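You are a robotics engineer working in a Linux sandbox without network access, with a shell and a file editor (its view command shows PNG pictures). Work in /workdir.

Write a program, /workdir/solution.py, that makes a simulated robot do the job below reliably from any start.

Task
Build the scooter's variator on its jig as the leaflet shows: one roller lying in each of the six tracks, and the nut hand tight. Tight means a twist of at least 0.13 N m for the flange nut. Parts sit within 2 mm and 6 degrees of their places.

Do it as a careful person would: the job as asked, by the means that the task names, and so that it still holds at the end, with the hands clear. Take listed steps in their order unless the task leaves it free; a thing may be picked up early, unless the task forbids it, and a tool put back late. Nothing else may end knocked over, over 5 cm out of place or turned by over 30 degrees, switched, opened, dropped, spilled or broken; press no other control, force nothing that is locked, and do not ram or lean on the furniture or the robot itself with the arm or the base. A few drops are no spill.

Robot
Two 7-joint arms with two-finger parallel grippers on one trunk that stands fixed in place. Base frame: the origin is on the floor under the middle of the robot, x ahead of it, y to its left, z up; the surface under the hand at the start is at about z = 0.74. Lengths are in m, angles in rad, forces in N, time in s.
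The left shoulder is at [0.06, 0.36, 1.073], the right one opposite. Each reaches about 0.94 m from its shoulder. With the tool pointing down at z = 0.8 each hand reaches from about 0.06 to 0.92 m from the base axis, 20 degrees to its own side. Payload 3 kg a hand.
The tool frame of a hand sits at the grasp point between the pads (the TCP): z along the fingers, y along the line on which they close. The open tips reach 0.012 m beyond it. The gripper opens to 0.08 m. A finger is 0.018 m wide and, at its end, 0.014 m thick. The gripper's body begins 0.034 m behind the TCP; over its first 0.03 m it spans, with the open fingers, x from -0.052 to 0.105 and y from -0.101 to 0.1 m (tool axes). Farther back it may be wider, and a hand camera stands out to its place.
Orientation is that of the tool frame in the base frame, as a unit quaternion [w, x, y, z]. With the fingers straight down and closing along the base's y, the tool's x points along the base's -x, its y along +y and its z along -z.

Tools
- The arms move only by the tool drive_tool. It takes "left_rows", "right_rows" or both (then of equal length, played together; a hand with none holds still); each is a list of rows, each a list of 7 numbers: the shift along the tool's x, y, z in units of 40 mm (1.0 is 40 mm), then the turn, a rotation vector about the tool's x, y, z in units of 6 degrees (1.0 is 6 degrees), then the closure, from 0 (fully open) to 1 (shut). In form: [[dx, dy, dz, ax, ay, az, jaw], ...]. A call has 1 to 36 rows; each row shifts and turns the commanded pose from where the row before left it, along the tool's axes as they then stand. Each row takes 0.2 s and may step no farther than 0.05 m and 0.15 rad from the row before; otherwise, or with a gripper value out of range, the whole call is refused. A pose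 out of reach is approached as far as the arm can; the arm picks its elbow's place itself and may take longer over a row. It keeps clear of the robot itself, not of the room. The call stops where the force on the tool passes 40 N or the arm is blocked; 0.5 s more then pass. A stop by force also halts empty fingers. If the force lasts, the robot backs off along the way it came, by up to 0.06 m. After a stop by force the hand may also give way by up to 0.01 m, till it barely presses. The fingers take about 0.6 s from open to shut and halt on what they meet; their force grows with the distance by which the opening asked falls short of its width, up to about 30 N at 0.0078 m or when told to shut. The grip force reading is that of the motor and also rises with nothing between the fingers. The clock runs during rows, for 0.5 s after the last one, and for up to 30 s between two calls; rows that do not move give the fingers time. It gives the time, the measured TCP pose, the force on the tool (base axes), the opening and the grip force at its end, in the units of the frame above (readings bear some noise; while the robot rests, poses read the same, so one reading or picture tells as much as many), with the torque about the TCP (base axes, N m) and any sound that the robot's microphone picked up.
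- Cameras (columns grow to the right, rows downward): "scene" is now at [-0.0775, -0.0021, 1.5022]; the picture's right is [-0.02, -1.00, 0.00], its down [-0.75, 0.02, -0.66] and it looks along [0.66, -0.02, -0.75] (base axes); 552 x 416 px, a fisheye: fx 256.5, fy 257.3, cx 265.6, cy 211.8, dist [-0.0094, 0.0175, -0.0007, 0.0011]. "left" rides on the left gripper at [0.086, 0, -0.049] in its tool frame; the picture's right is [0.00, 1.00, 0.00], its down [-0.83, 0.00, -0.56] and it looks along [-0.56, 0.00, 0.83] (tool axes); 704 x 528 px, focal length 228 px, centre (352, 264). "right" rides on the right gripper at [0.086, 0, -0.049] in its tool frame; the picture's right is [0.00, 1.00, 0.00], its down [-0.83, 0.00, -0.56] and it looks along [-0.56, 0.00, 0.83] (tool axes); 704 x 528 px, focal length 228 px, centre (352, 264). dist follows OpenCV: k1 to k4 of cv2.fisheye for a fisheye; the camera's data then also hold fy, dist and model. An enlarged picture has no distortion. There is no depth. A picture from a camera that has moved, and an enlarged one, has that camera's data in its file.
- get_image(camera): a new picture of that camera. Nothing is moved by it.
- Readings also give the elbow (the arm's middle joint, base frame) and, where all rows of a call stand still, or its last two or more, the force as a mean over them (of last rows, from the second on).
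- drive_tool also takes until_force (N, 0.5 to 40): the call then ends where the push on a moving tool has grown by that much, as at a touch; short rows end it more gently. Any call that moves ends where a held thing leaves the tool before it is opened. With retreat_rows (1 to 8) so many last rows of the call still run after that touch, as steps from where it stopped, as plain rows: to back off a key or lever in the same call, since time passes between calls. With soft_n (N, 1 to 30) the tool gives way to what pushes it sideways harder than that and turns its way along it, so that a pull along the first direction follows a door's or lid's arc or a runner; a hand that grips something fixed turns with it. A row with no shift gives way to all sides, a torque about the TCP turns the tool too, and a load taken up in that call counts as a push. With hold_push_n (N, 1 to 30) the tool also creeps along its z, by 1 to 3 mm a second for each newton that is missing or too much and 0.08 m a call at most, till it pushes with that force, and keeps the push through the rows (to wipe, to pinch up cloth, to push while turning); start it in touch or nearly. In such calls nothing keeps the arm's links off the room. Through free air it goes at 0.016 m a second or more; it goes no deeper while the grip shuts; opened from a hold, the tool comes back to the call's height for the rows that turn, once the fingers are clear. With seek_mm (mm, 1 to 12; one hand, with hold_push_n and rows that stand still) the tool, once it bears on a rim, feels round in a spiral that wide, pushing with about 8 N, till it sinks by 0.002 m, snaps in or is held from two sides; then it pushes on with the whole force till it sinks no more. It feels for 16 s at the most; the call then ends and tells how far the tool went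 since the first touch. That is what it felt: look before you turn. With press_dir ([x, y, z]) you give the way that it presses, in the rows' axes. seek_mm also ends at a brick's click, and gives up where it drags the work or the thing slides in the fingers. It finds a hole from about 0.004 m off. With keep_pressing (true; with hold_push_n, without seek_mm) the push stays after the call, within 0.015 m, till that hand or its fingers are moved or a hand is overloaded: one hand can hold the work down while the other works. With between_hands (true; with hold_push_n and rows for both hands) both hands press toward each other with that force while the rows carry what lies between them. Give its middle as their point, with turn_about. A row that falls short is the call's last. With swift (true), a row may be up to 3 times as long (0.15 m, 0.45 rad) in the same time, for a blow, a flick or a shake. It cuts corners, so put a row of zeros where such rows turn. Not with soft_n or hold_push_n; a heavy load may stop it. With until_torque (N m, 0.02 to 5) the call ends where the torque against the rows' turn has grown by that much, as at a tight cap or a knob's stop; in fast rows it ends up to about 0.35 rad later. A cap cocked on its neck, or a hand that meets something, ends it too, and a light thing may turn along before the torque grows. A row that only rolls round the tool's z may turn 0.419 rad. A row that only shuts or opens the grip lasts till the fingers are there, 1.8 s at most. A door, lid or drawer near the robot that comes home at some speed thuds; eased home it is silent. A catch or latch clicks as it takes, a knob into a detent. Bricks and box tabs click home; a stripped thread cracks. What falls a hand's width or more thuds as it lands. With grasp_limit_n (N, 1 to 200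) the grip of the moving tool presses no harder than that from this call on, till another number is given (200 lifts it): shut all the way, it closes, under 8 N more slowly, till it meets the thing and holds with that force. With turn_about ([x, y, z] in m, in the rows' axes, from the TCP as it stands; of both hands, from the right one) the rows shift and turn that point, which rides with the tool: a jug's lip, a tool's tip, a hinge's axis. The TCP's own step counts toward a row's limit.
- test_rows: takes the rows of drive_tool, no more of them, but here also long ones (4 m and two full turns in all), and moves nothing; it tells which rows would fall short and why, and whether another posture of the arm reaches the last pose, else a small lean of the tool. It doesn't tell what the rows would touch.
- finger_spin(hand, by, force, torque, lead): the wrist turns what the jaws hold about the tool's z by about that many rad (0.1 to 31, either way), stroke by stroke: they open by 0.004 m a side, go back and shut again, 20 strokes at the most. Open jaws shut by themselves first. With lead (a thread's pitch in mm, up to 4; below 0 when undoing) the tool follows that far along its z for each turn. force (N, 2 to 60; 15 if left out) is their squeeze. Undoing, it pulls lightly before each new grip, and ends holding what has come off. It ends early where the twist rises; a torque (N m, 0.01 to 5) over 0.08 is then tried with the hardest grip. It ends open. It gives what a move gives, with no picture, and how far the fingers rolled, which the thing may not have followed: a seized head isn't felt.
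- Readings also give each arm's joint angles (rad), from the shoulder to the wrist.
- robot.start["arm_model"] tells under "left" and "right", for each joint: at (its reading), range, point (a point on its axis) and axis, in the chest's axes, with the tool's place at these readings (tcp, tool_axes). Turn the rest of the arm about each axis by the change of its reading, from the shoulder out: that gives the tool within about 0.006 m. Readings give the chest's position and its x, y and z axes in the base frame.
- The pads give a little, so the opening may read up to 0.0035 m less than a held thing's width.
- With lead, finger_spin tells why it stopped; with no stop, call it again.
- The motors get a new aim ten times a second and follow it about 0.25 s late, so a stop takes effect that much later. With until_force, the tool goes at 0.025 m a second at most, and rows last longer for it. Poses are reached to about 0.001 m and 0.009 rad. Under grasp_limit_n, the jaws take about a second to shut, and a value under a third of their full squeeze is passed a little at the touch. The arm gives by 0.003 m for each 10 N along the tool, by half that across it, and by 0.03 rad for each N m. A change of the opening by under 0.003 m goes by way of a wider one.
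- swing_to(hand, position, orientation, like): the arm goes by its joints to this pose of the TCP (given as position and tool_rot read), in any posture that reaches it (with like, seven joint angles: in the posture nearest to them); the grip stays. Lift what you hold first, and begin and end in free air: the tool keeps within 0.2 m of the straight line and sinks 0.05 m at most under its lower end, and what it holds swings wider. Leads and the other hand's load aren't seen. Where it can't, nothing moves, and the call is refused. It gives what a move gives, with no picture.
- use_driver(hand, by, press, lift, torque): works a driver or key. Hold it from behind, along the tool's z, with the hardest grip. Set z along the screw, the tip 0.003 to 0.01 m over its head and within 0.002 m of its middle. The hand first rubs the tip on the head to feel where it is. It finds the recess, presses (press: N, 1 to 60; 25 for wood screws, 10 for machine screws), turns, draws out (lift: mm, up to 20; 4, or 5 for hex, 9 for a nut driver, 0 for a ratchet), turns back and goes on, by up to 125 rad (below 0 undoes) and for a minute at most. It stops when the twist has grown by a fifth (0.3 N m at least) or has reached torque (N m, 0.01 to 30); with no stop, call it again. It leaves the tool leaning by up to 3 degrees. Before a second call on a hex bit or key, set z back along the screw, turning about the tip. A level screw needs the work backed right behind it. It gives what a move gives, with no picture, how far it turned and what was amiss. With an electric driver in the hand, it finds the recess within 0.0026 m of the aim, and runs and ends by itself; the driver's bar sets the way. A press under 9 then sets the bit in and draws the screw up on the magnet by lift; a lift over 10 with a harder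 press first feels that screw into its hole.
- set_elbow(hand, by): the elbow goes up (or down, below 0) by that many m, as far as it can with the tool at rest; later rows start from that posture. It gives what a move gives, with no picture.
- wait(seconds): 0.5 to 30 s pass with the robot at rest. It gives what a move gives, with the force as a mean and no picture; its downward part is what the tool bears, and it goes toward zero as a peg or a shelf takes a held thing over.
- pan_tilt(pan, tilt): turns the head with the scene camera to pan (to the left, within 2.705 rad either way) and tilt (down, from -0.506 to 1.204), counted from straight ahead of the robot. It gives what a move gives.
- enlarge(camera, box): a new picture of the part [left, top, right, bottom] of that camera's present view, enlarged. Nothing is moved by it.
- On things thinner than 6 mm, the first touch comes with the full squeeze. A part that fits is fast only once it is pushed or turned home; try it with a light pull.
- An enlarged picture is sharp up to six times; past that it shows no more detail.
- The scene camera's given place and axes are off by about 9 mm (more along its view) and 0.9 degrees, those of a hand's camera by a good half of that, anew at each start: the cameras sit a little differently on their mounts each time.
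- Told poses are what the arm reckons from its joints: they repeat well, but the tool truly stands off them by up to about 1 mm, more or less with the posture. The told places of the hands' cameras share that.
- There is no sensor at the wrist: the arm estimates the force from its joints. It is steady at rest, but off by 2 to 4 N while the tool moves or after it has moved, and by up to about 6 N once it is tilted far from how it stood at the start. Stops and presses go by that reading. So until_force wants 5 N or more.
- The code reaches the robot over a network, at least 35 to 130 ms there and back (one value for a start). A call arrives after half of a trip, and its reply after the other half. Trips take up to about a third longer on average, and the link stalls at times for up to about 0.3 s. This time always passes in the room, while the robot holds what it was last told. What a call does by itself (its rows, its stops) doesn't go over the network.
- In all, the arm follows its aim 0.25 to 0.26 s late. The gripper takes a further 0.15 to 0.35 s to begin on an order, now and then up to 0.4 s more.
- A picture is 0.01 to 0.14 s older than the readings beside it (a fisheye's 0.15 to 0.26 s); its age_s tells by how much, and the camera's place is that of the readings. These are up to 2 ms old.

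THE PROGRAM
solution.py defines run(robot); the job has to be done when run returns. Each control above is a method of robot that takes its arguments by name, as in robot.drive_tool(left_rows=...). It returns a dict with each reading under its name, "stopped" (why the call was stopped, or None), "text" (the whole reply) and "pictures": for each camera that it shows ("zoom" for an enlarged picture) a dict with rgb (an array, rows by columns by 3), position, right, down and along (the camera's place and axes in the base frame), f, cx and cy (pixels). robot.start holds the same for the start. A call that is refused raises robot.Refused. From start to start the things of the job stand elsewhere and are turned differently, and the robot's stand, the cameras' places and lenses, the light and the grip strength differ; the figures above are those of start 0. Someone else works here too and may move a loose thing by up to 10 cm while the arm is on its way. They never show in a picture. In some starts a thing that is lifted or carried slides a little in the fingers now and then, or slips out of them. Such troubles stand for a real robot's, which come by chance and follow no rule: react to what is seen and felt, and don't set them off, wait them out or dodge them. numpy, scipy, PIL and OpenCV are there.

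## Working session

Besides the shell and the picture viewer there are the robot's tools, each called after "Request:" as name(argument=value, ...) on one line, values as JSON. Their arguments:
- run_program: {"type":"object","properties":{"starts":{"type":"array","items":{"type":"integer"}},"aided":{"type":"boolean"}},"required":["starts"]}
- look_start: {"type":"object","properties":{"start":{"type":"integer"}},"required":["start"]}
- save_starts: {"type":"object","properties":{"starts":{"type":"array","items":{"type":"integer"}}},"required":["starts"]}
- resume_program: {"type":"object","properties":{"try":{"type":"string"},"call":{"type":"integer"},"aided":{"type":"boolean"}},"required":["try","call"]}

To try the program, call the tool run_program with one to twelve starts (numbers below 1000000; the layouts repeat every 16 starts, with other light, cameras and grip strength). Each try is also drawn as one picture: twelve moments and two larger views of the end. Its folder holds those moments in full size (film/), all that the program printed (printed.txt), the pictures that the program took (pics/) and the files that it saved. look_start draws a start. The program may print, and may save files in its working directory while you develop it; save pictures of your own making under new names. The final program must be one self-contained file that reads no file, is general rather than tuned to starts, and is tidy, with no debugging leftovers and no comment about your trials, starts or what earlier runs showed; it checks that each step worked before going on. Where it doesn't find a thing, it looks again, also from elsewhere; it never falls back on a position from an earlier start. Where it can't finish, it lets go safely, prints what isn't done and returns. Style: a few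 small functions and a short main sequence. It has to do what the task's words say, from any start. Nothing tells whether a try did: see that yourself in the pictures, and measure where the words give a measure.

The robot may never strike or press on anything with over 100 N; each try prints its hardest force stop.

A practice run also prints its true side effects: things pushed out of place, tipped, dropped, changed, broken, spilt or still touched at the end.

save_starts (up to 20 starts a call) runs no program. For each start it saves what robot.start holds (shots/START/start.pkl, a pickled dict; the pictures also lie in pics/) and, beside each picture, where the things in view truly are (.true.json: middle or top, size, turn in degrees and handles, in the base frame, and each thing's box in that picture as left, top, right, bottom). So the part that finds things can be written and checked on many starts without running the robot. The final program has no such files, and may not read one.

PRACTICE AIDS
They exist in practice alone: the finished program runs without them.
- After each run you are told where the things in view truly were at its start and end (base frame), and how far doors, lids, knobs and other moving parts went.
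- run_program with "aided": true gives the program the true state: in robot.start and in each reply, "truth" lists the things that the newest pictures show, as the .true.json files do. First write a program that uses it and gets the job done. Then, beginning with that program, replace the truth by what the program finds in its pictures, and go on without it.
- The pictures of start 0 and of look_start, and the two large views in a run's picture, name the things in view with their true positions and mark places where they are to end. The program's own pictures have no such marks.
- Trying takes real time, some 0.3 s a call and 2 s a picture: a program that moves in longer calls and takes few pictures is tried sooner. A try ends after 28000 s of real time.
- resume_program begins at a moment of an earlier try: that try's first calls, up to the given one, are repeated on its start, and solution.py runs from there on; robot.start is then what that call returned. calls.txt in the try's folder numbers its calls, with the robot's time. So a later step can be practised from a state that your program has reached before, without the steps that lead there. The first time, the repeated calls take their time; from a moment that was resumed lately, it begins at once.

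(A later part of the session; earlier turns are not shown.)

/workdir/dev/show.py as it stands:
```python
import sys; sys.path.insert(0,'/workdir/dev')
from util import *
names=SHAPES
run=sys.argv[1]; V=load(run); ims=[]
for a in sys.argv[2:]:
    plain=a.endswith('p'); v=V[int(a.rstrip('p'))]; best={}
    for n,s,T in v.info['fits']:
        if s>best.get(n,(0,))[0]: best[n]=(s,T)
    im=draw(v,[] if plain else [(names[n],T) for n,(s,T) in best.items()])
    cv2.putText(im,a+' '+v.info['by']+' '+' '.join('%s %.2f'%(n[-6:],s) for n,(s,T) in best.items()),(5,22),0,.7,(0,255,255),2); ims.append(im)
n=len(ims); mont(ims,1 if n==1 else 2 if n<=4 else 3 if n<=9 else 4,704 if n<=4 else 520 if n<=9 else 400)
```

```bash
cd /workdir && grep -E "PICK|CHECK|PRINT|TURNED|held|LOWERED|refit|check_seat|CHOOSE|SHOVE" runs/036_start115/log.txt | cut -c1-200 | head -70
```

```text
  95.7 c57   CHOOSE cpu 0.06 ('left', np.float64(3.6), array([679.79, 365.09, 763.42]), False)
 100.0 c59   PICK dark shim left cost 3.69 w 27 lean 20 tip 20 -> lean 20 tip 20 goal [815.13  -9.76 812.  ] ax[0. 0. 1.] yaw 166.9 held [0.08 0.   7.28] gz 73.0
 115.7 c66     held True [0.09 0.02 6.22] change [-0.13  0.02 -0.76] [2.43 0.4  0.77]
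 119.4 c68   LOWERED [0. 0. 0.]
 129.3 c72     fit check_seat 34 dark shim 0.66 [814.67  -9.39 787.09] ax[ 0.01 -0.01  1.  ] yaw 61.8
 129.3 c72   CHECK dark shim True missing 0 [([-0.5, 0.4, 48.1], 1.0)] strays []
 129.3 c72   CHOOSE cpu 0.11 ('left', np.float64(3.6), array([749.47, 432.88, 753.84]), False)
 133.7 c74   PICK steel sleeve left cost 3.56 w 20 lean 20 tip 20 -> lean 20 tip 20 goal [815.13  -9.76 796.  ] ax[0. 0. 1.] yaw 166.9 held [-0.14  0.   13.39] gz 70.0
 146.7 c80     held True [-0.85  0.02 13.54] change [-0.49  0.02 -0.1 ] [-0.12 -0.32 -0.28]
 151.3 c82   LOWERED [0. 0. 0.]
 160.9 c86     fit check_seat 37 steel sleeve 0.64 [815.19  -9.62 789.  ] ax[-0.01  0.    1.  ] yaw 61.4
 160.9 c86   CHECK steel sleeve True missing 0 [([-0.1, 0.2, 63.0], 1.0)] strays []
 160.9 c86   CHOOSE cpu 0.01 ('left', np.float64(9.3), array([779.47, 335.29, 765.75]), False)
 165.7 c88   PICK sliding sheave left cost 9.28 w 27 lean 20 tip 20 -> lean 20 tip 20 goal [815.13  -9.76 792.  ] ax[0. 0. 1.] yaw 106.9 held [-8.59 -0.   18.75] gz 65.0
 183.1 c94     held True [-8.4  -0.02 18.57] change [-0.34 -0.02 -0.21] [ 0.33  0.44 -0.2 ]
 187.9 c96   LOWERED [0. 0. 0.]
 197.8 c100    fit check_seat 40 sliding sheave 0.78 [815.01  -9.71 789.09] ax[ 0. -0.  1.] yaw 107.0
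 197.8 c100  CHECK sliding sheave True missing 0 [([-0.1, 0.0, 62.1], 1.0)] strays []
 197.8 c100  CHOOSE cpu 2.68 ('right', np.float64(5.2), array([ 679.42, -453.86,  747.99]), False)
 211.5 c103  PICK roller right cost 5.15 w 13 lean 0 tip -0 -> lean 18 tip 18 goal [791.37 -10.19 811.26] ax[ 0.29 -0.96 -0.  ] yaw 17.0 held [-12.2   0.   13.6] gz 71.2
 222.5 c108  PRINT Setback: the roller has slipped out of the fingers.
 242.0 c117    fit refit 45 sliding sheave 0.80 [814.56  -9.54 789.37] ax[0. 0. 1.] yaw 106.9
 242.0 c117  CHECK roller False missing 6 [] strays []
 242.0 c117  CHOOSE cpu 2.16 ('right', np.float64(5.4), array([ 632.2 , -434.81,  747.98]), False)
 254.0 c120  PICK roller right cost 5.51 w 13 lean 2 tip -0 -> lean 15 tip 15 goal [790.3  -10.13 811.88] ax[ 0.29 -0.96 -0.  ] yaw 16.9 held [-12.2   0.   13.6] gz 71.9
 270.4 c127    held True [-11.99  -0.17  12.89] change [ 0.   -0.17 -0.12] [-0.31 -0.02  0.83]
 270.4 c128    fit refit 48 sliding sheave 0.77 [814.82  -9.6  789.53] ax[-0.  0.  1.] yaw 106.9
 275.0 c132    fit refit 49 sliding sheave 0.77 [814.66  -9.71 789.45] ax[-0.  0.  1.] yaw 106.8
 279.3 c136    fit refit 50 sliding sheave 0.77 [814.62  -9.46 789.55] ax[-0.  0.  1.] yaw 106.8
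 283.8 c140    fit refit 51 sliding sheave 0.76 [814.9   -9.84 789.58] ax[-0.  0.  1.] yaw 107.0
 291.5 c146    fit refit 52 sliding sheave 0.82 [814.84  -9.59 789.66] ax[-0.  0.  1.] yaw 107.3
 291.5 c146  CHECK roller True missing 5 [([-20.5, -6.6, 67.6], 1.0)] strays []
 291.5 c146  CHOOSE cpu 1.57 ('right', np.float64(9.2), array([ 675.12, -170.02,  759.94]), False)
 300.7 c148  PICK roller right cost 9.16 w 13 lean 1 tip -0 -> lean 15 tip -15 goal [816.02 -33.84 812.17] ax[-0.98  0.22 -0.  ] yaw -102.7 held [12.2  0.  13.6] gz 72.2
 310.5 c154    held True [12.26  0.17 13.47] change [ 0.    0.17 -0.37] [ 0.79 -0.    1.2 ]
 310.5 c155    fit refit 55 sliding sheave 0.65 [814.68  -9.46 789.75] ax[0. 0. 1.] yaw 107.3
 322.0 c161    fit refit 56 sliding sheave 0.83 [814.84  -9.92 789.72] ax[-0.  0.  1.] yaw 107.4
 322.0 c161  CHECK roller True missing 4 [([-20.5, -6.9, 67.6], 1.0), ([-4.3, -21.0, 67.6], 1.0)] strays []
 322.0 c161  CHOOSE cpu 7.33 ('right', np.float64(10.9), array([ 767.75, -152.58,  760.  ]), True)
 340.2 c164  PICK roller right cost 1.29 w 13 lean 15 tip 15 -> lean 0 tip -0 goal [675.13 -16.08 748.5 ] ax[0. 1. 0.] yaw 180.0 held [ 2.  0. 12.] gz 8.5
 359.9 c170    held True [ 2.03 -0.07 12.31] change [ 0.   -0.07  0.33] [ 1.08 -0.06 -0.29]
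 364.8 c173  CHOOSE cpu 0.78 ('left', np.float64(7.2), array([675.13,  -9.58, 748.  ]), False)
 375.8 c176  PICK roller left cost 7.23 w 13 lean 0 tip -0 -> lean 15 tip -15 goal [793.21   1.15 812.21] ax[0.68 0.74 0.  ] yaw 137.4 held [12.2  0.  13.6] gz 72.2
 385.7 c182    held True [12.68 -0.05 13.53] change [ 0.   -0.05 -0.35] [-0.16  0.01 -0.95]
 385.7 c183    fit refit 61 sliding sheave 0.63 [815.1  -10.22 789.35] ax[ 0. -0.  1.] yaw 107.5
 398.3 c189    fit refit 62 sliding sheave 0.83 [814.77 -10.14 789.61] ax[-0. -0.  1.] yaw 107.5
 398.3 c189  CHECK roller True missing 3 [([-15.6, 14.4, 67.6], 1.0), ([-20.5, -7.3, 67.5], 1.0), ([-4.4, -21.2, 67.6], 1.0)] strays []
 427.7 c200    fit refit 63 sliding sheave 0.83 [815.34 -10.25 789.55] ax[-0. -0.  1.] yaw 165.7
 427.7 c200  TURNED 60.00 now 165.68
 427.7 c200  CHOOSE cpu 6.07 ('right', np.float64(11.1), array([ 656.21, -395.74,  759.97]), True)
 440.2 c203  CHOOSE cpu 6.12 ('right', np.float64(11.4), array([ 609.18, -286.37,  747.99]), True)
 449.6 c205  PICK roller right cost 0.52 w 13 lean 15 tip 15 -> lean 0 tip -0 goal [675.13 -16.08 748.5 ] ax[0. 1. 0.] yaw 180.0 held [-2.  0. 12.] gz 8.5
 460.7 c211    held True [-2.3   0.07 12.32] change [0.   0.07 0.16] [-0.32 -0.04 -0.18]
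 465.4 c214  CHOOSE cpu 0.38 ('left', np.float64(7.9), array([675.13,  -9.58, 748.  ]), False)
 475.8 c217  PICK roller left cost 7.91 w 13 lean 0 tip -0 -> lean 15 tip -15 goal [794.03   1.41 812.04] ax[0.7  0.72 0.  ] yaw 135.7 held [12.2  0.  13.6] gz 72.1
 485.9 c223    held True [12.67 -0.32 13.72] change [ 0.   -0.32 -0.24] [ 0.52  0.08 -2.23]
 485.9 c224    fit refit 70 sliding sheave 0.71 [815.87 -10.7  789.46] ax[ 0. -0.  1.] yaw 165.8
 490.5 c228    fit refit 71 sliding sheave 0.69 [815.9  -10.42 789.23] ax[ 0. -0.  1.] yaw 165.8
 503.0 c234    fit refit 72 sliding sheave 0.82 [815.4  -10.27 789.58] ax[ 0. -0.  1.] yaw 166.3
 503.0 c234  CHECK roller True missing 2 [([-20.4, -5.9, 67.3], 1.0), ([-4.3, -21.3, 67.5], 1.0), ([16.1, -14.8, 67.8], 1.0), ([-15.6, 13.8, 67.3], 1.0)] strays []
 532.1 c244    fit refit 73 sliding sheave 0.85 [815.32 -10.33 789.38] ax[-0. -0.  1.] yaw -134.7
 532.1 c244  TURNED 60.00 now -134.72
 532.1 c244  CHOOSE cpu 4.96 ('right', np.float64(10.7), array([ 726.07, -382.3 ,  759.9 ]), True)
 543.2 c246  PICK roller right cost 0.55 w 13 lean 2 tip -0 -> lean 0 tip -0 goal [675.13 -16.08 748.5 ] ax[0. 1. 0.] yaw 180.0 held [-9.  0. 12.] gz 8.5
 554.5 c252    held True [-9.26 -0.08 12.43] change [ 0.   -0.08  0.06] [ 1.05 -0.02  0.58]
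 559.2 c255  CHOOSE cpu 0.19 ('left', np.float64(7.1), array([675.13,  -9.58, 748.  ]), False)
 570.2 c258  PICK roller left cost 7.13 w 13 lean 1 tip -0 -> lean 15 tip -15 goal [794.12   1.51 811.88] ax[0.7  0.71 0.  ] yaw 135.3 held [12.2  0.  13.6] gz 71.9
 580.1 c264    held True [12.27  0.24 12.7 ] change [ 0.    0.24 -0.66] [0.72 0.09 0.72]
 580.1 c265    fit refit 78 sliding sheave 0.63 [816.3  -10.92 790.36] ax[-0.  0.  1.] yaw -134.6
 593.1 c271    fit refit 79 sliding sheave 0.82 [815.68 -10.58 790.56] ax[-0.  0.  1.] yaw -134.6
```

View /workdir/runs/036_start115/film.png

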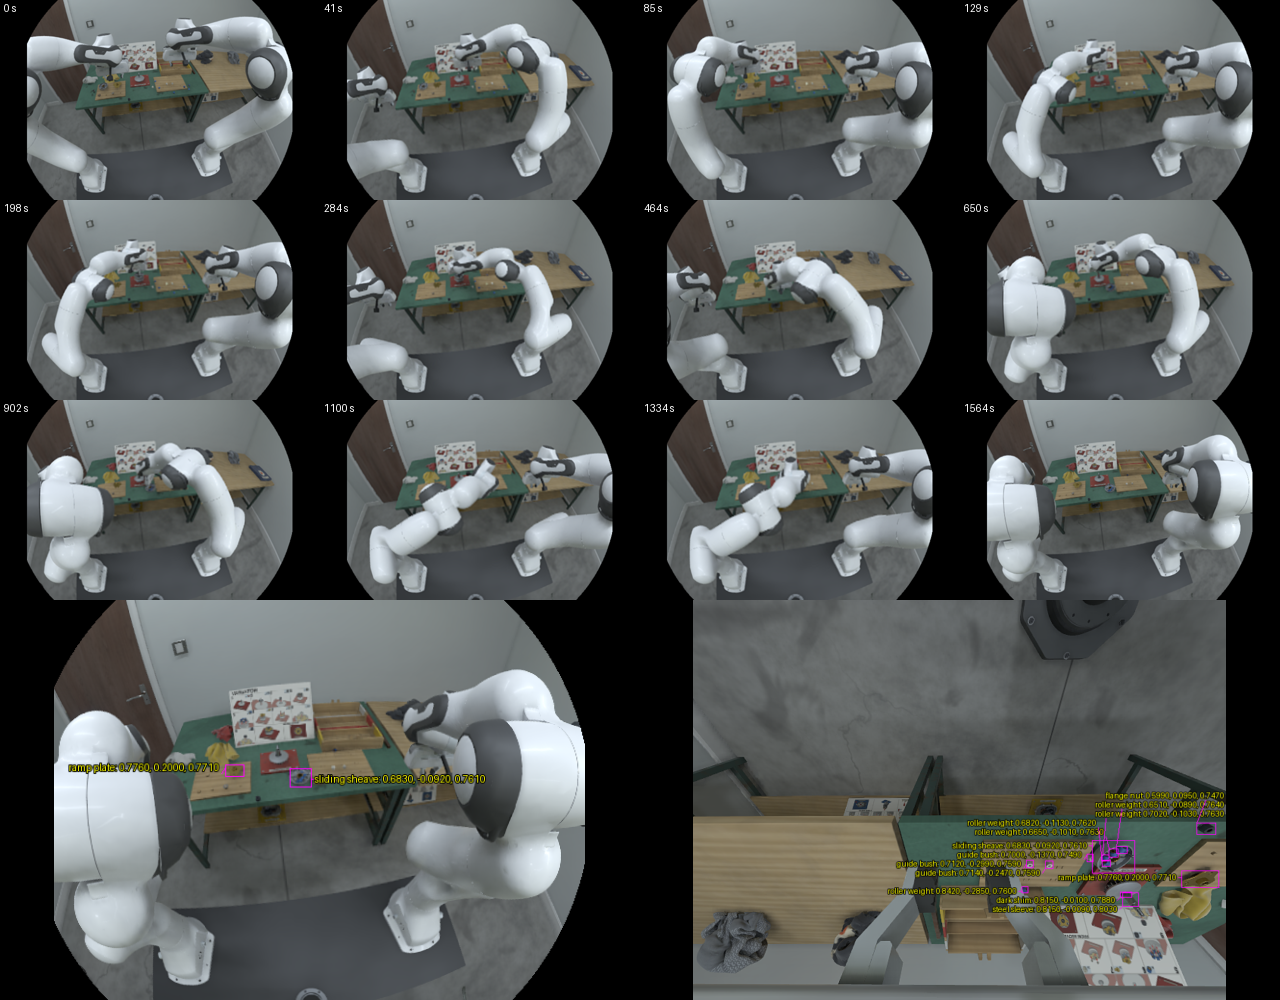

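```bash
cd /workdir && grep -E "CHOOSE|SHOVE|inspect |PRINT|scan " runs/036_start117/log.txt | cut -c1-260 | sed -n '1,8p;22,60p'; echo; grep -E "CHOOSE|SHOVE|inspect |PRINT|held|CHECK|PICK|find_stray|feel<lay" runs/036_start121/log.txt | cut -c1-220 | sed -n '16,100p'
```

```text
  36.1 c19     look 8 right scan [ 639.19 -284.7   740.  ] 220
  36.1 c20     look 9 right scan [ 574.28 -234.59  740.  ] 125
  36.1 c21     look 10 right scan [ 724.28 -234.86  740.  ] 125
  36.1 c21   scan -225 cpu 1.00 [('bush', 0.68, 492, -269, 748), ('roller', 0.61, 507, -226, 748), ('roller', 0.59, 749, -217, 748)]
  39.2 c23     look 11 right scan [574.55 -84.59 740.  ] 125
  39.2 c24     look 12 right scan [724.55 -84.86 740.  ] 125
  39.2 c24   scan -75 cpu 0.78 [('bush', 0.73, 499, -4, 748), ('roller', 0.64, 618, -20, 748)]
  43.1 c26     look 13 right scan [ 574.01 -384.59  740.  ] 125
  87.3 c54     look 29 left scan [725.37 365.14 740.  ] 125
  87.3 c54   scan 375 cpu 0.94 [('shim', 0.72, 575, 369, 763), ('nut', 0.58, 704, 414, 751)]
  90.3 c56     look 30 left scan [575.64 515.41 740.  ] 125
  90.3 c57     look 31 left scan [725.64 515.14 740.  ] 125
  90.3 c57   scan 525 cpu 0.59 [('sheave', 0.84, 566, 457, 753)]
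  90.3 c57   CHOOSE cpu 0.07 ('left', np.float64(0.7), array([575.39, 369.2 , 763.27]), False)
  93.9 c59     look 32 left inspect [575.39 369.2  763.27] 38.50
  93.9 c59   inspect dark shim 0.63 [575.72 369.06 761.79] ax[-0. -0.  1.] yaw -0.1 moved [ 0.33 -0.14 -0.48]
 117.3 c71   CHOOSE cpu 0.19 ('left', np.float64(0.6), array([663.67, 108.44, 753.9 ]), False)
 120.7 c73     look 35 left inspect [663.67 108.44 753.9 ] 35.00
 120.7 c73   inspect steel sleeve 0.68 [664.06 108.17 739.55] ax[0. 0. 1.] yaw 0.0 moved [ 0.42 -0.22 -0.35]
 139.3 c85   CHOOSE cpu 0.03 ('left', np.float64(3.6), array([565.86, 456.64, 753.46]), False)
 144.2 c87     look 38 left inspect [565.86 456.64 753.46] 70.00
 144.2 c87   inspect sliding sheave 0.81 [565.86 456.48 740.4 ] ax[ 0. -0.  1.] yaw 73.4 moved [ 0.01 -0.18 -0.06]
 164.8 c99   CHOOSE cpu 3.24 ('right', np.float64(3.6), array([ 647.69, -349.06,  760.  ]), False)
 175.6 c100      l travel<park<inspect 22 [ 398.8  479.9 1000.8] err [-1.18 -0.06  0.83] 0.0 gap 44.7 F [-0.7 -1.2 -0.9] Mz -0.01 st 0.71 q -43 -30 56 4 m-19  
 179.4 c102    look 41 right inspect [ 647.69 -349.06  760.  ] 33.00
 179.4 c102  inspect roller 0.64 [ 647.69 -355.38  760.18] ax[ 0.06  1.   -0.01] yaw -93.5 moved [0.4  0.16 0.13]
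 201.5 c115  CHOOSE cpu 2.42 ('right', np.float64(5.8), array([617.56, -19.72, 747.99]), False)
 211.6 c117    look 45 right inspect [617.56 -19.72 747.99] 33.00
 211.6 c117  inspect roller 0.72 [614.71 -25.61 748.16] ax[0.43 0.9  0.01] yaw 64.6 moved [-0.06 -0.02  0.26]
 232.2 c130  CHOOSE cpu 1.86 ('right', np.float64(5.9), array([ 506.55, -225.65,  747.97]), False)
 240.8 c132    look 49 right inspect [ 506.55 -225.65  747.97] 33.00
 240.8 c132  inspect roller 0.69 [ 507.46 -232.23  748.01] ax[-0.13  0.99  0.  ] yaw 97.4 moved [ 0.08 -0.13  0.06]
 268.1 c149  CHOOSE cpu 0.68 ('right', np.float64(8.7), array([ 548.07, -372.13,  759.98]), False)
 277.7 c151    look 54 right inspect [ 548.07 -372.13  759.98] 33.00
 277.7 c151  inspect roller 0.76 [ 543.31 -376.52  760.08] ax[ 0.75  0.66 -0.01] yaw -138.4 moved [ 0.11 -0.07  0.07]
 331.0 c197  PRINT Setback: the roller does not go into its track.
 346.0 c204    look 67 right scan [ 574.03 -371.88  740.  ] 125
 346.0 c205    look 68 right scan [ 724.03 -372.15  740.  ] 125
 346.0 c205  scan -362.29 cpu 0.43 [('bush', 0.7, 507, -378, 748), ('roller', 0.57, 709, -422, 760)]
 352.4 c207  CHOOSE cpu 0.94 ('right', np.float64(8.1), array([574.72,   5.41, 748.  ]), False)
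 358.1 c209    look 70 right inspect [574.72   5.41 748.  ] 33.00
 358.1 c209  inspect roller 0.78 [580.38   3.33 747.96] ax[-0.87  0.5   0.  ] yaw 150.2 moved [ 0.02  1.14 -0.01]
 407.2 c243  CHOOSE cpu 6.44 ('right', np.float64(16.8), array([ 708.75, -421.77,  759.96]), True)
 420.5 c245    look 79 right inspect [ 708.75 -421.77  759.96] 33.00
 420.5 c245  inspect roller 0.74 [ 710.42 -428.19  760.08] ax[-0.12  0.99  0.01] yaw 97.0 moved [0.87 0.03 0.18]
 436.1 c254  CHOOSE cpu 0.28 ('left', np.float64(9.7), array([574.72,   5.41, 748.  ]), False)
 441.2 c255      r travel<park<inspect 21 [ 400.1 -480.4 1001. ] err [ 0.1  -0.4   0.98] 0.2 gap 19.0 F [1.3 0.7 0. ] Mz 0.09 st 0.69 q -20 -12 51 -10 m-20  

 177.9 c92   inspect sliding sheave 0.90 [764.39 462.65 740.33] ax[-0. -0.  1.] yaw 77.6 moved [ 0.03 -0.05 -0.15]
 177.9 c92   PICK sliding sheave left cost 14.11 w 27 lean 38 tip 38 -> lean 38 tip 38 goal [864.81  -9.68 792.  ] ax[0. 0. 1.] yaw 106.9 held [-12.21   0.    17.36] gz 65.0
 190.4 c98     held True [-13.19   0.24  17.52] change [-0.26  0.24 -0.61] [0.03 1.41 0.09]
 205.3 c104  CHECK sliding sheave True missing 0 [([0.6, -0.4, 62.3], 1.0)] strays []
 205.3 c104  CHOOSE cpu 29.51 ('right', np.float64(17.5), array([ 763.96, -182.94,  759.96]), False)
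 240.3 c105      l travel<park<inspect 22 [399.4 479.8 999.3] err [-0.64 -0.24 -0.73] 0.2 gap 44.6 F [0.  0.  0.9] Mz 0.11 st 0.72 q -34 -22 53 -2 m-19  
 245.1 c107    look 42 right inspect [ 763.96 -182.94  759.96] 33.00
 245.1 c107  inspect roller 0.75 [ 764.47 -189.81  759.72] ax[-0.03  1.    0.01] yaw 91.9 moved [ 0.29 -0.37 -0.15]
 245.1 c107  PICK roller right cost 17.54 w 13 lean 1 tip -0 -> lean 25 tip 25 goal [842.23 -10.32 814.65] ax[ 0.29 -0.96  0.  ] yaw 16.9 held [-12.2   0.   13.6] gz 74.7
 260.9 c114    held True [-12.07  -0.    13.24] change [ 0.   -0.    0.02] [ 0.31 -0.02  0.16]
 264.1 c117      r feel<lay_roller<build_in 6 [849.3 -15.5 831.3] err [ 0.32 -0.44 -0.87] 0.3 gap 12.0 F [0.  0.3 0.7] Mz 0.05 st 0.76 q 32 -47 40 -155 m-170  
 268.8 c121  CHECK roller True missing 5 [([-19.9, -7.0, 67.2], 1.0)] strays []
 282.5 c129  CHOOSE cpu 23.51 ('right', np.float64(18.2), array([ 714.08, -110.55,  747.95]), False)
 315.6 c132    look 47 right inspect [ 714.08 -110.55  747.95] 33.00
 315.6 c132  inspect roller 0.67 [ 713.92 -116.92  747.97] ax[ 0.02  1.   -0.01] yaw -90.9 moved [-0.06  0.13 -0.05]
 315.6 c132  PICK roller right cost 18.18 w 13 lean 1 tip -0 -> lean 25 tip 25 goal [843.12  -4.33 814.96] ax[ 0.03 -1.   -0.  ] yaw 1.8 held [-12.2   0.   13.6] gz 75.0
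 330.9 c139    held True [-11.92   0.03  14.01] change [0.   0.03 0.38] [ 0.28 -0.02  0.2 ]
 334.0 c142      r feel<lay_roller<build_in 6 [849.5 -10.5 834.7] err [ 0.66 -0.03  2.8 ] 0.1 gap 12.0 F [-2.3 -1.3  5.7] Mz 0.01 st 0.87 q 27 -47 45 -137 m-147  
 338.4 c146      r feel<lay_roller<build_in 6 [849.5 -10.4 834.6] err [0.67 0.1  2.74] 0.3 gap 12.0 F [-2.8 -0.7  6.4] Mz -0.01 st 0.86 q 26 -47 45 -137 m-146  
 343.1 c150      r feel<lay_roller<build_in 6 [849.1 -10.8 834. ] err [0.35 0.59 2.04] 0.2 gap 12.0 F [-1.6  1.1 -1.1] Mz 0.19 st 0.86 q 26 -46 45 -138 m-147 STOP stopped in row 6 (right hand): the force on the tool chan
 347.3 c154      r feel<lay_roller<build_in 6 [849.5 -10.4 834.7] err [ 0.58 -0.34  2.81] 0.2 gap 12.0 F [-1.5 -1.3  3.8] Mz 0.09 st 0.87 q 26 -46 44 -137 m-147  
 351.8 c158      r feel<lay_roller<build_in 6 [848.9 -10.6 832.2] err [ 0.2  -0.11  0.27] 0.4 gap 12.0 F [-0.6 -0.1  0.4] Mz -0.01 st 0.85 q 26 -46 44 -137 m-147  
 356.6 c162  CHECK roller True missing 4 [([-20.7, -0.2, 66.8], 1.0), ([-8.9, -19.2, 67.1], 1.0)] strays []
 371.0 c170  CHOOSE cpu 15.84 ('right', np.float64(18.7), array([ 646.88, -233.32,  747.95]), False)
 397.3 c173    look 56 right inspect [ 646.88 -233.32  747.95] 33.00
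 397.3 c173  inspect roller 0.64 [ 642.73 -238.59  748.6 ] ax[ 0.58  0.82 -0.02] yaw -125.4 moved [-0.39  0.03  0.54]
 397.3 c173  PICK roller right cost 18.71 w 13 lean 1 tip -0 -> lean 25 tip 25 goal [843.12  -3.89 814.95] ax[-0. -1. -0.] yaw -0.1 held [-12.2   0.   13.6] gz 74.9
 413.7 c180    held True [-12.7    0.26  13.15] change [0.   0.26 0.01] [-1.31 -0.02 -0.93]
 416.9 c183      r feel<lay_roller<build_in 6 [848.3 -10.  831.5] err [-0.32  0.63 -0.38] 0.2 gap 12.0 F [ 0.2 -0.1  0.6] Mz 0.04 st 0.88 q 24 -44 45 -136 m-144  
 421.8 c187  CHECK roller True missing 3 [([-10.7, -18.9, 67.0], 1.0), ([11.7, -19.0, 67.1], 1.0), ([-20.7, -1.2, 67.2], 1.0)] strays []
 461.5 c211  CHOOSE cpu 10.08 ('right', np.float64(16.2), array([ 841.45, -254.26,  759.8 ]), False)
 475.9 c213    look 63 right inspect [ 841.45 -254.26  759.8 ] 33.00
 475.9 c213  inspect roller 0.66 [ 836.74 -257.93  759.86] ax[0.75 0.66 0.04] yaw 41.6 moved [0.15 0.65 0.3 ]
 475.9 c213  PICK roller right cost 15.89 w 13 lean 15 tip 15 -> lean 22 tip -22 goal [847.22 -26.45 812.85] ax[-0.43  0.9   0.  ] yaw -154.7 held [12.2  0.  13.6] gz 72.9
 487.5 c219    held True [11.94  0.07 13.89] change [0.   0.07 0.29] [-1.66  0.05 -0.98]
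 490.6 c222      r feel<lay_roller<build_in 6 [850.8 -17.1 832. ] err [0.32 0.26 2.06] 0.3 gap 12.2 F [-2.9 -1.9  2.5] Mz 0.11 st 0.89 q 10 -11 41 1 m-3  
 495.1 c226      r feel<lay_roller<build_in 6 [851.1 -16.6 832.2] err [0.33 0.91 2.49] 0.3 gap 12.2 F [-3.9 -0.7  3.7] Mz 0.10 st 0.89 q 10 -11 41 2 m-3  
 499.5 c230      r feel<lay_roller<build_in 6 [850.7 -16.9 832.2] err [0.07 0.2  2.32] 0.3 gap 12.2 F [-1.6 -2.1  3.3] Mz 0.17 st 0.87 q 10 -11 40 2 m-2  
 504.0 c234      r feel<lay_roller<build_in 6 [850.3 -17.4 834.8] err [-1.    0.67  5.  ] 0.1 gap 12.2 F [-0.3  0.6  0.7] Mz 0.07 st 0.87 q 10 -11 40 2 m-2 STOP stopped in row 6 (right hand): the force on the tool change
 508.4 c238      r feel<lay_roller<build_in 6 [850.4 -17.3 835. ] err [-0.93  0.59  5.25] 0.6 gap 12.2 F [-2.1 -0.2 -0.7] Mz -0.03 st 0.85 q 10 -11 39 1 m-3 STOP stopped in row 6 (right hand): the force on the tool chang
 513.1 c242      r feel<lay_roller<build_in 6 [850.8 -16.9 830.5] err [-0.39  0.85  0.73] 0.2 gap 12.2 F [-0.9  2.2  0.2] Mz 0.14 st 0.89 q 10 -11 40 1 m-3 STOP stopped in row 6 (right hand): the force on the tool change
 523.1 c246  CHECK roller True missing 2 [([17.7, -12.8, 67.2], 1.0), ([19.1, 8.6, 66.9], 1.0), ([-19.7, -9.3, 67.2], 1.0), ([-2.0, -22.1, 67.3], 1.0)] strays []
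 537.6 c254  CHOOSE cpu 6.26 ('right', np.float64(29.1), array([ 830.83, -422.75,  760.01]), True)
 552.4 c256    look 73 right inspect [ 830.83 -422.75  760.01] 33.00
 552.4 c256  inspect roller 0.66 [ 831.9  -429.11  759.98] ax[-0.07  1.    0.01] yaw 94.1 moved [0.6  0.12 0.  ]
 552.4 c256  PICK roller right cost 1.11 w 13 lean 0 tip -0 -> lean 0 tip -0 goal [683.   -44.93 748.5 ] ax[-0.5   0.87  0.  ] yaw -150.0 held [-12.2   0.   13.6] gz 8.5
 562.9 c262    held True [-11.78   0.11  13.62] change [0.   0.11 0.11] [-0.64  0.   -0.44]
 568.0 c265  CHOOSE cpu 6.41 ('right', np.float64(28.0), array([679.75, -39.3 , 748.  ]), True)
 576.1 c267    look 75 right inspect [679.75 -39.3  748.  ] 33.00
 576.1 c267  inspect roller 0.66 [684.17 -44.85 748.06] ax[-0.5   0.86  0.  ] yaw 120.3 moved [1.15 0.06 0.07]
 576.1 c267  PICK roller right cost 0.04 w 13 lean 0 tip -0 -> lean 0 tip -0 goal [683.   -44.93 748.5 ] ax[-0.5   0.87  0.  ] yaw -150.0 held [-2.  0. 12.] gz 8.5
 584.5 c273    held True [-1.45  0.12 12.11] change [0.   0.12 0.05] [-0.35 -0.    0.14]
 589.5 c276  CHOOSE cpu 6.45 ('right', np.float64(28.0), array([679.75, -39.3 , 748.  ]), True)
 597.2 c278    look 77 right inspect [679.75 -39.3  748.  ] 33.00
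 597.2 c278  inspect roller 0.68 [683.3  -44.84 748.18] ax[-0.5   0.87  0.  ] yaw 120.0 moved [0.3  0.09 0.19]
 597.2 c278  PICK roller right cost 0.04 w 13 lean 0 tip -0 -> lean 0 tip -0 goal [683.   -44.93 748.5 ] ax[-0.5   0.87  0.  ] yaw -150.0 held [-2.  0. 12.] gz 8.5
 605.8 c284    held True [-1.78  0.08 11.75] change [0.   0.08 0.31] [0.18 0.   0.1 ]
 610.3 c287  CHOOSE cpu 6.11 ('right', np.float64(28.0), array([679.75, -39.3 , 748.  ]), True)
 617.6 c289    look 79 right inspect [679.75 -39.3  748.  ] 33.00
 617.6 c289  inspect roller 0.67 [683.54 -44.37 748.04] ax[-0.5   0.86  0.  ] yaw 120.1 moved [0.53 0.55 0.05]
 617.6 c289  PICK roller right cost 0.04 w 13 lean 0 tip -0 -> lean 0 tip -0 goal [683.   -44.93 748.5 ] ax[-0.5   0.87  0.  ] yaw -150.0 held [-2.  0. 12.] gz 8.5
 626.0 c295    held True [-1.57  0.12 12.38] change [0.   0.12 0.11] [-0.06  0.01 -0.  ]
 630.9 c298  CHOOSE cpu 6.29 ('right', np.float64(28.0), array([679.75, -39.3 , 748.  ]), True)
 638.4 c300    look 81 right inspect [679.75 -39.3  748.  ] 33.00
 638.4 c300  inspect roller 0.69 [683.09 -44.92 748.16] ax[-0.5   0.86  0.  ] yaw 120.2 moved [ 0.08 -0.    0.18]
 638.4 c300  PICK roller right cost 0.04 w 13 lean 0 tip -0 -> lean 0 tip -0 goal [683.   -44.93 748.5 ] ax[-0.5   0.87  0.  ] yaw -150.0 held [-2.  0. 12.] gz 8.5
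 646.8 c306    held True [-2.13  0.07 12.69] change [0.   0.07 0.64] [ 0.04  0.02 -0.01]
 651.5 c309  CHOOSE cpu 6.54 ('right', np.float64(28.0), array([679.75, -39.3 , 748.  ]), True)
 659.3 c311    look 83 right inspect [679.75 -39.3  748.  ] 33.00
 659.3 c311  inspect roller 0.69 [683.59 -45.21 748.1 ] ax[-0.5   0.86  0.  ] yaw 120.2 moved [ 0.57 -0.29  0.12]
 659.3 c311  PICK roller right cost 0.04 w 13 lean 0 tip -0 -> lean 0 tip -0 goal [683.   -44.93 748.5 ] ax[-0.5   0.87  0.  ] yaw -150.0 held [-2.  0. 12.] gz 8.5
 667.9 c316  PRINT Setback: the roller has slipped out of the fingers.
 683.9 c324  CHECK roller False missing 2 [([19.9, 8.2, 67.3], 1.0), ([2.3, 20.4, 67.2], 1.0), ([-1.3, -22.1, 67.3], 1.0), ([18.0, -13.0, 67.4], 1.0)] strays []
 696.9 c332  CHOOSE cpu 6.25 ('right', np.float64(20.8), array([680.71, -38.83, 747.96]), False)
 710.7 c334    look 88 right inspect [680.71 -38.83 747.96] 33.00
 710.7 c334  inspect roller 0.69 [683.9  -44.22 747.8 ] ax[-0.53  0.85  0.04] yaw 121.9 moved [-0.24  0.12  0.13]
 710.7 c334  PICK roller right cost 21.03 w 13 lean 2 tip -0 -> lean 25 tip -25 goal [851.58 -28.9  814.93] ax[-0.6  0.8 -0. ] yaw -143.4 held [12.2  0.  13.6] gz 74.9
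 720.0 c340    held True [12.54  0.03 13.25] change [ 0.    0.03 -0.31] [-0.13 -0.01 -0.09]
 723.2 c343      r feel<lay_roller<build_in 6 [852.1 -19.4 832.6] err [-0.44  0.72  0.58] 0.3 gap 12.0 F [-1.6  0.7  2. ] Mz -0.01 st 0.80 q 10 -3 35 -16 m-21  
 732.9 c347    fit find_stray 91 roller 0.72 [850.03 -28.01 806.34] ax[-0.38  0.49  0.78] yaw 130.5
 732.9 c347  CHECK roller False missing 2 [([17.5, 12.5, 67.1], 1.0), ([-1.1, 20.4, 67.4], 1.0), ([3.7, -22.0, 67.3], 1.0), ([20.6, -8.8, 67.4], 1.0)] strays [('roller', [847.6, -24.8, 811.4])]
 732.9 c347  PRINT Setback: the roller does not sit in its place.
 753.2 c354    fit find_stray 94 roller 0.70 [850.27 -27.78 806.41] ax[-0.38  0.49  0.78] yaw 130.4
 753.2 c354  CHECK roller False missing 2 [([17.7, 12.7, 66.9], 1.0), ([-1.0, 20.6, 67.3], 1.0), ([4.0, -21.8, 67.3], 1.0), ([20.8, -8.5, 67.2], 1.0)] strays [('roller', [847.8, -24.6, 811.5])]
 753.2 c354  CHOOSE cpu 0.11 None
```

```bash
cd /workdir && grep -E "CHOOSE|SHOVE|inspect [rN]|PRINT|scan -?[0-9]" runs/036_start117/log.txt | cut -c1-260 | tail -32; n=$(grep "look .* inspect \[ *7[45]" runs/036_start117/log.txt | awk '{print $4}' | head -4); echo $n; export OMP_NUM_THREADS=1; python3 dev/show.py 036_start117 $n
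```

```text
 635.7 c363  PRINT Setback: there is no way to take hold of the roller.
 650.6 c368  scan -147.16 cpu 0.25 [('roller', 0.57, 749, -216, 748)]
 656.9 c370  CHOOSE cpu 0.27 None
 661.4 c372  inspect roller 0.69 [ 752.61 -222.02  748.43] ax[-0.44  0.9   0.  ] yaw 116.4 moved [1.14 0.08 0.44]
 661.4 c372  CHOOSE cpu 0.21 None
 661.4 c372  SHOVE 6.31 inf None None
 661.4 c372  PRINT Setback: there is no way to take hold of the roller.
 675.6 c377  scan -147.06 cpu 0.24 [('roller', 0.57, 748, -216, 748)]
 681.7 c379  CHOOSE cpu 0.26 None
 686.0 c381  inspect roller 0.71 [ 752.46 -222.11  748.36] ax[-0.45  0.9   0.  ] yaw 116.5 moved [ 1.22 -0.06  0.37]
 686.0 c381  CHOOSE cpu 0.21 None
 686.0 c381  SHOVE 6.87 inf None None
 686.0 c381  PRINT Setback: there is no way to take hold of the roller.
 700.5 c386  scan -146.96 cpu 0.25 [('roller', 0.6, 749, -216, 748)]
 706.7 c388  CHOOSE cpu 0.22 None
 711.3 c390  inspect roller 0.74 [ 752.56 -221.93  748.29] ax[-0.44  0.9   0.  ] yaw 116.4 moved [1.   0.06 0.3 ]
 711.3 c390  CHOOSE cpu 0.24 None
 711.3 c390  SHOVE 6.62 inf None None
 711.3 c390  PRINT Setback: there is no way to take hold of the roller.
 725.9 c395  scan -146.36 cpu 0.26 [('roller', 0.57, 749, -216, 748)]
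 732.0 c397  CHOOSE cpu 0.25 None
 736.1 c399  inspect roller 0.71 [ 752.39 -222.11  748.5 ] ax[-0.45  0.9  -0.  ] yaw -63.6 moved [ 0.76 -0.1   0.48]
 736.1 c399  CHOOSE cpu 0.25 None
 736.1 c399  SHOVE 6.75 inf None None
 736.1 c399  PRINT Setback: there is no way to take hold of the roller.
 750.8 c404  scan -147.86 cpu 0.24 [('roller', 0.58, 749, -216, 748)]
 757.0 c406  CHOOSE cpu 0.25 None
 761.3 c408  inspect roller 0.73 [ 752.63 -222.02  748.36] ax[-0.44  0.9   0.  ] yaw 116.4 moved [ 0.67 -0.09  0.36]
 761.3 c408  CHOOSE cpu 0.21 None
 761.3 c408  SHOVE 6.23 inf None None
 761.3 c408  PRINT Setback: there is no way to take hold of the roller.
 761.3 c408  PRINT Not done: the nut is not tight; parts not built in: roller (1), ramp plate (1), guide bush (3), bright washer (1), flange nut (1).
104 108 112 116
```

View /tmp/m.png

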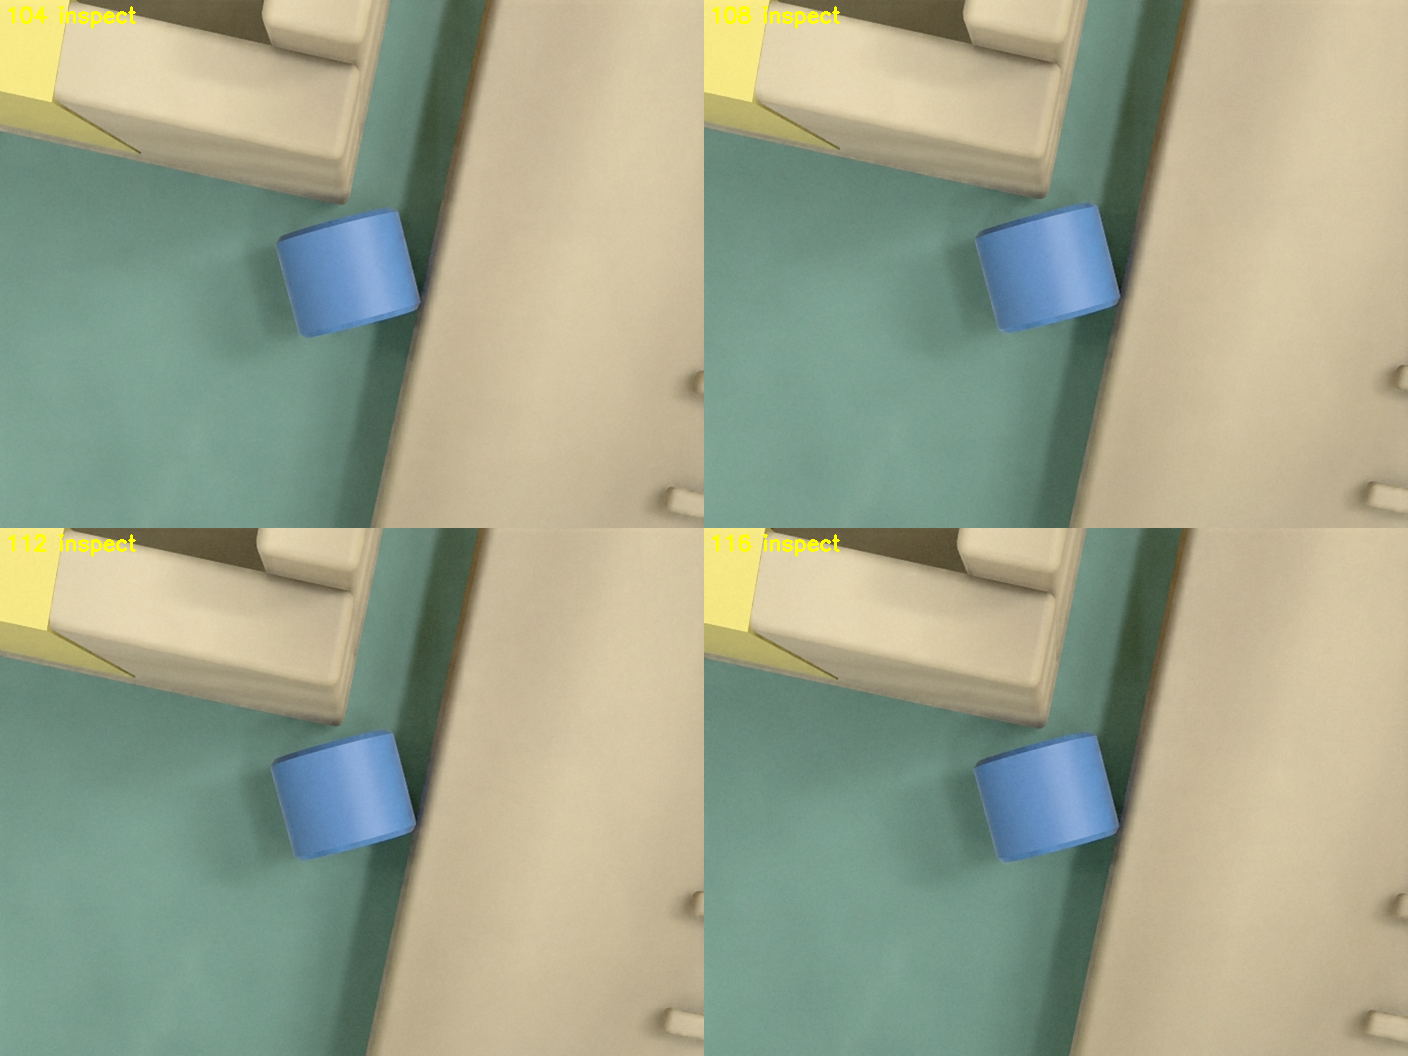

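```bash
cd /workdir && grep -E "mount|find_board" runs/036_start117/log.txt | cut -c1-220 | head -6; grep -E "SHOVE|inspect r|shove|find_board" runs/034_start101/log.txt | cut -c1-220| head -30; cat dev/t_drag2.py
```

```text
  33.3 c17   mount [ 5.88 -3.84  9.58] [ 0.59 -0.18 -0.  ] jig [714.69  -9.84 739.62] ax[0. 0. 1.] yaw -0.1 [0.18 0.11 0.07 0.18 0.16 0.1 ]
  36.1 c19     fit find_board 8 board 0.80 [ 638.69 -284.64  739.58] ax[ 0. -0.  1.] yaw -0.3
  76.7 c44   mount [ 0.11  6.35 -7.68] [ 0.13 -0.24  0.3 ] jig [714.97 -10.27 739.87] ax[0. 0. 1.] yaw -0.1 [0.18 0.1  0.08 0.14 0.09 0.05]
  79.5 c46     fit find_board 23 board 0.87 [626.92 264.44 739.53] ax[0. 0. 1.] yaw 175.2
 186.4 c5      fit find_board 1 board 0.87 [ 639.01 -285.16  739.58] ax[ 0. -0.  1.] yaw -0.1
 195.8 c11       r travel<inspect<shove 21 [ 737.  -162.7  833.1] err [-0.29  0.58 -0.3 ] 0.3 gap 59.8 F [-2.4  1.4  0.1] Mz 0.08 st 0.05 q 7 -35 60 -60 m-62  
 195.8 c12   inspect roller 0.72 [ 751.98 -221.88  748.39] ax[-0.44  0.9   0.  ] yaw 116.4 moved [0.34 0.77 0.41]
 195.8 c12   SHOVE 4.01 19.64 [21.65 12.5   0.  ] lean 45 tip 45
 203.8 c13       r travel<shove<fetch 11 [ 724.3 -224.4  798.7] err [-0.3  -0.12 -0.1 ] 0.1 gap 0.0 F [-1.3  1.3  0.6] Mz -0.11 st 0.42 q -4 -62 49 -52 m-51  
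 206.0 c14       r feel<shove<fetch 8 [ 724.7 -225.   768.5] err [ 0.1  -0.72 -0.3 ] 0.1 gap 0.0 F [-1.2  1.7  0.7] Mz 0.03 st 0.43 q -4 -63 47 -51 m-49  
 208.4 c15       r shove<fetch<build_in 9 [ 745.2 -212.6  770.9] err [-1.05 -0.82  2.1 ] 0.3 gap 0.0 F [-8.7  0.4  5.8] Mz -0.13 st 0.41 q -4 -61 50 -54 m-52  
 210.0 c16       r move<shove<fetch 5 [ 744.5 -213.8  808.9] err [ 0.85 -0.52  0.1 ] 0.1 gap 0.0 F [-0.3  4.  -3. ] Mz -0.27 st 0.39 q -3 -60 51 -56 m-55  
 235.4 c21   inspect roller 0.47 [ 766.03 -211.18  747.23] ax[0.03 0.99 0.12] yaw 88.2 moved [ 9.32  7.34 -0.02]
 261.7 c31       r travel<inspect<shove 9 [ 742.8 -160.8  833.5] err [-0.3  -0.38  0.05] 0.4 gap 59.8 F [-0.3  0.6 -1.1] Mz -0.21 st 0.04 q 6 -34 60 -61 m-63  
 261.7 c32   inspect roller 0.69 [ 757.99 -219.51  748.36] ax[-0.45  0.9  -0.  ] yaw -63.5 moved [0.41 0.25 0.32]
 293.4 c34   inspect roller 0.48 [ 763.83 -222.06  747.65] ax[0.05 1.   0.05] yaw 87.1 moved [ 9.07 -1.89 -0.36]
 296.9 c35       r travel<inspect<shove 10 [ 752.5 -162.1  833.4] err [-0.34 -0.11 -0.01] 0.2 gap 59.8 F [-0.5  1.4 -0.2] Mz -0.13 st 0.04 q 6 -34 61 -61 m-64  
 296.9 c36   inspect roller 0.73 [ 757.88 -219.44  748.53] ax[-0.45  0.9  -0.01] yaw -63.5 moved [-9.17  1.95  0.49]
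 326.0 c38   inspect roller 0.37 [ 758.2  -219.68  747.95] ax[-0.45  0.89 -0.  ] yaw -63.2 moved [ 0.28 -0.26 -0.54]
 329.1 c39       r travel<inspect<shove 8 [ 743.  -160.5  833.6] err [-0.69 -0.14  0.24] 0.2 gap 59.8 F [ 0.2  0.5 -1.8] Mz -0.06 st 0.05 q 6 -34 60 -61 m-63  
 329.1 c40   inspect roller 0.67 [ 757.99 -219.4   748.27] ax[-0.45  0.9  -0.  ] yaw -63.5 moved [-0.18  0.3   0.32]
 360.4 c42   inspect roller 0.48 [ 763.23 -222.22  747.66] ax[0.05 1.   0.05] yaw 87.0 moved [ 8.48 -2.16 -0.26]
 363.9 c43       r travel<inspect<shove 10 [ 751.9 -162.5  832.2] err [-0.35 -0.35 -1.21] 0.3 gap 59.8 F [-1.2  0.8 -0.8] Mz -0.12 st 0.04 q 6 -34 61 -62 m-64  
 363.9 c44   inspect roller 0.75 [ 758.28 -219.42  748.06] ax[-0.45  0.9  -0.  ] yaw -63.5 moved [-8.18  2.14  0.03]
 363.9 c44   SHOVE 3.95 13.19 [43.47 11.65  0.  ] lean 45 tip 45
 371.4 c45       r travel<shove<fetch 9 [ 728.6 -215.4  798.4] err [-0.38 -0.03 -0.04] 0.2 gap 0.0 F [-1.7  3.   0.1] Mz -0.05 st 0.29 q -4 -50 61 -51 m-50  
 373.6 c46       r feel<shove<fetch 8 [ 729.  -215.3  768.5] err [0.02 0.07 0.06] 0.2 gap 0.0 F [-1.5  2.2 -1. ] Mz -0.15 st 0.30 q -4 -50 60 -50 m-48  
 377.4 c47       r shove<fetch<build_in 16 [ 770.6 -202.   770.6] err [-1.85  1.72  2.16] 0.2 gap 0.0 F [-8.2  3.3  5.9] Mz -0.08 st 0.29 q -3 -47 65 -55 m-54  
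 378.9 c48       r move<shove<fetch 5 [ 769.6 -204.9  808.5] err [ 0.05 -0.4   0.06] 0.2 gap 0.0 F [-0.6  1.4 -0.7] Mz -0.25 st 0.26 q -3 -47 66 -56 m-55  
 414.1 c57   inspect roller 0.65 [ 776.37 -212.68  748.05] ax[-0.45  0.89 -0.  ] yaw -63.5 moved [0.69 0.64 0.03]
 451.3 c75   inspect roller 0.67 [566.03  33.77 748.13] ax[-0.87  0.49  0.  ] yaw 150.4 moved [0.95 1.67 0.16]
import sys; sys.path.insert(0,'/workdir/dev')
from t_plan import *
for s,spot,tilt,yaw in ((5,(35.4,-206),90,117),(5,(42.7,-207.3),90,106),(5,(34,-198),0,0),(10,(44.8,-201),90,70),(10,(34,-230),90,90),(10,(60,-206),90,0),(10,(60,-206),0,0)):
    B=scene(s); B.forget(apply(B.jig,(40,-205,0)),20); B.built=[Part(SHEAVE,B.on_shaft(49.2,62))]
    p=Part(ROLLER,ROLLER.resting(apply(B.jig,(*spot,-.5)),tilt,yaw)); goals=[g for seat in B.free_seats(ROLLER) for g in releases(ROLLER,seat)]
    t=time.time(); c,h,T,w=plan_shove(B,p)
    print(s,spot,tilt,'picks',[(len(x),round(min(y.cost for y in x),1),x[0].grip.width) for x in pick_plans(B,B.hands,p)+pinch_plans(B,B.hands,p)],'drag',c,h and h.side,T is not None and (lean(T),T[:3,2],(T[:3,3]-B.jig[:3,3]).round()),w,time.time()-t)
```

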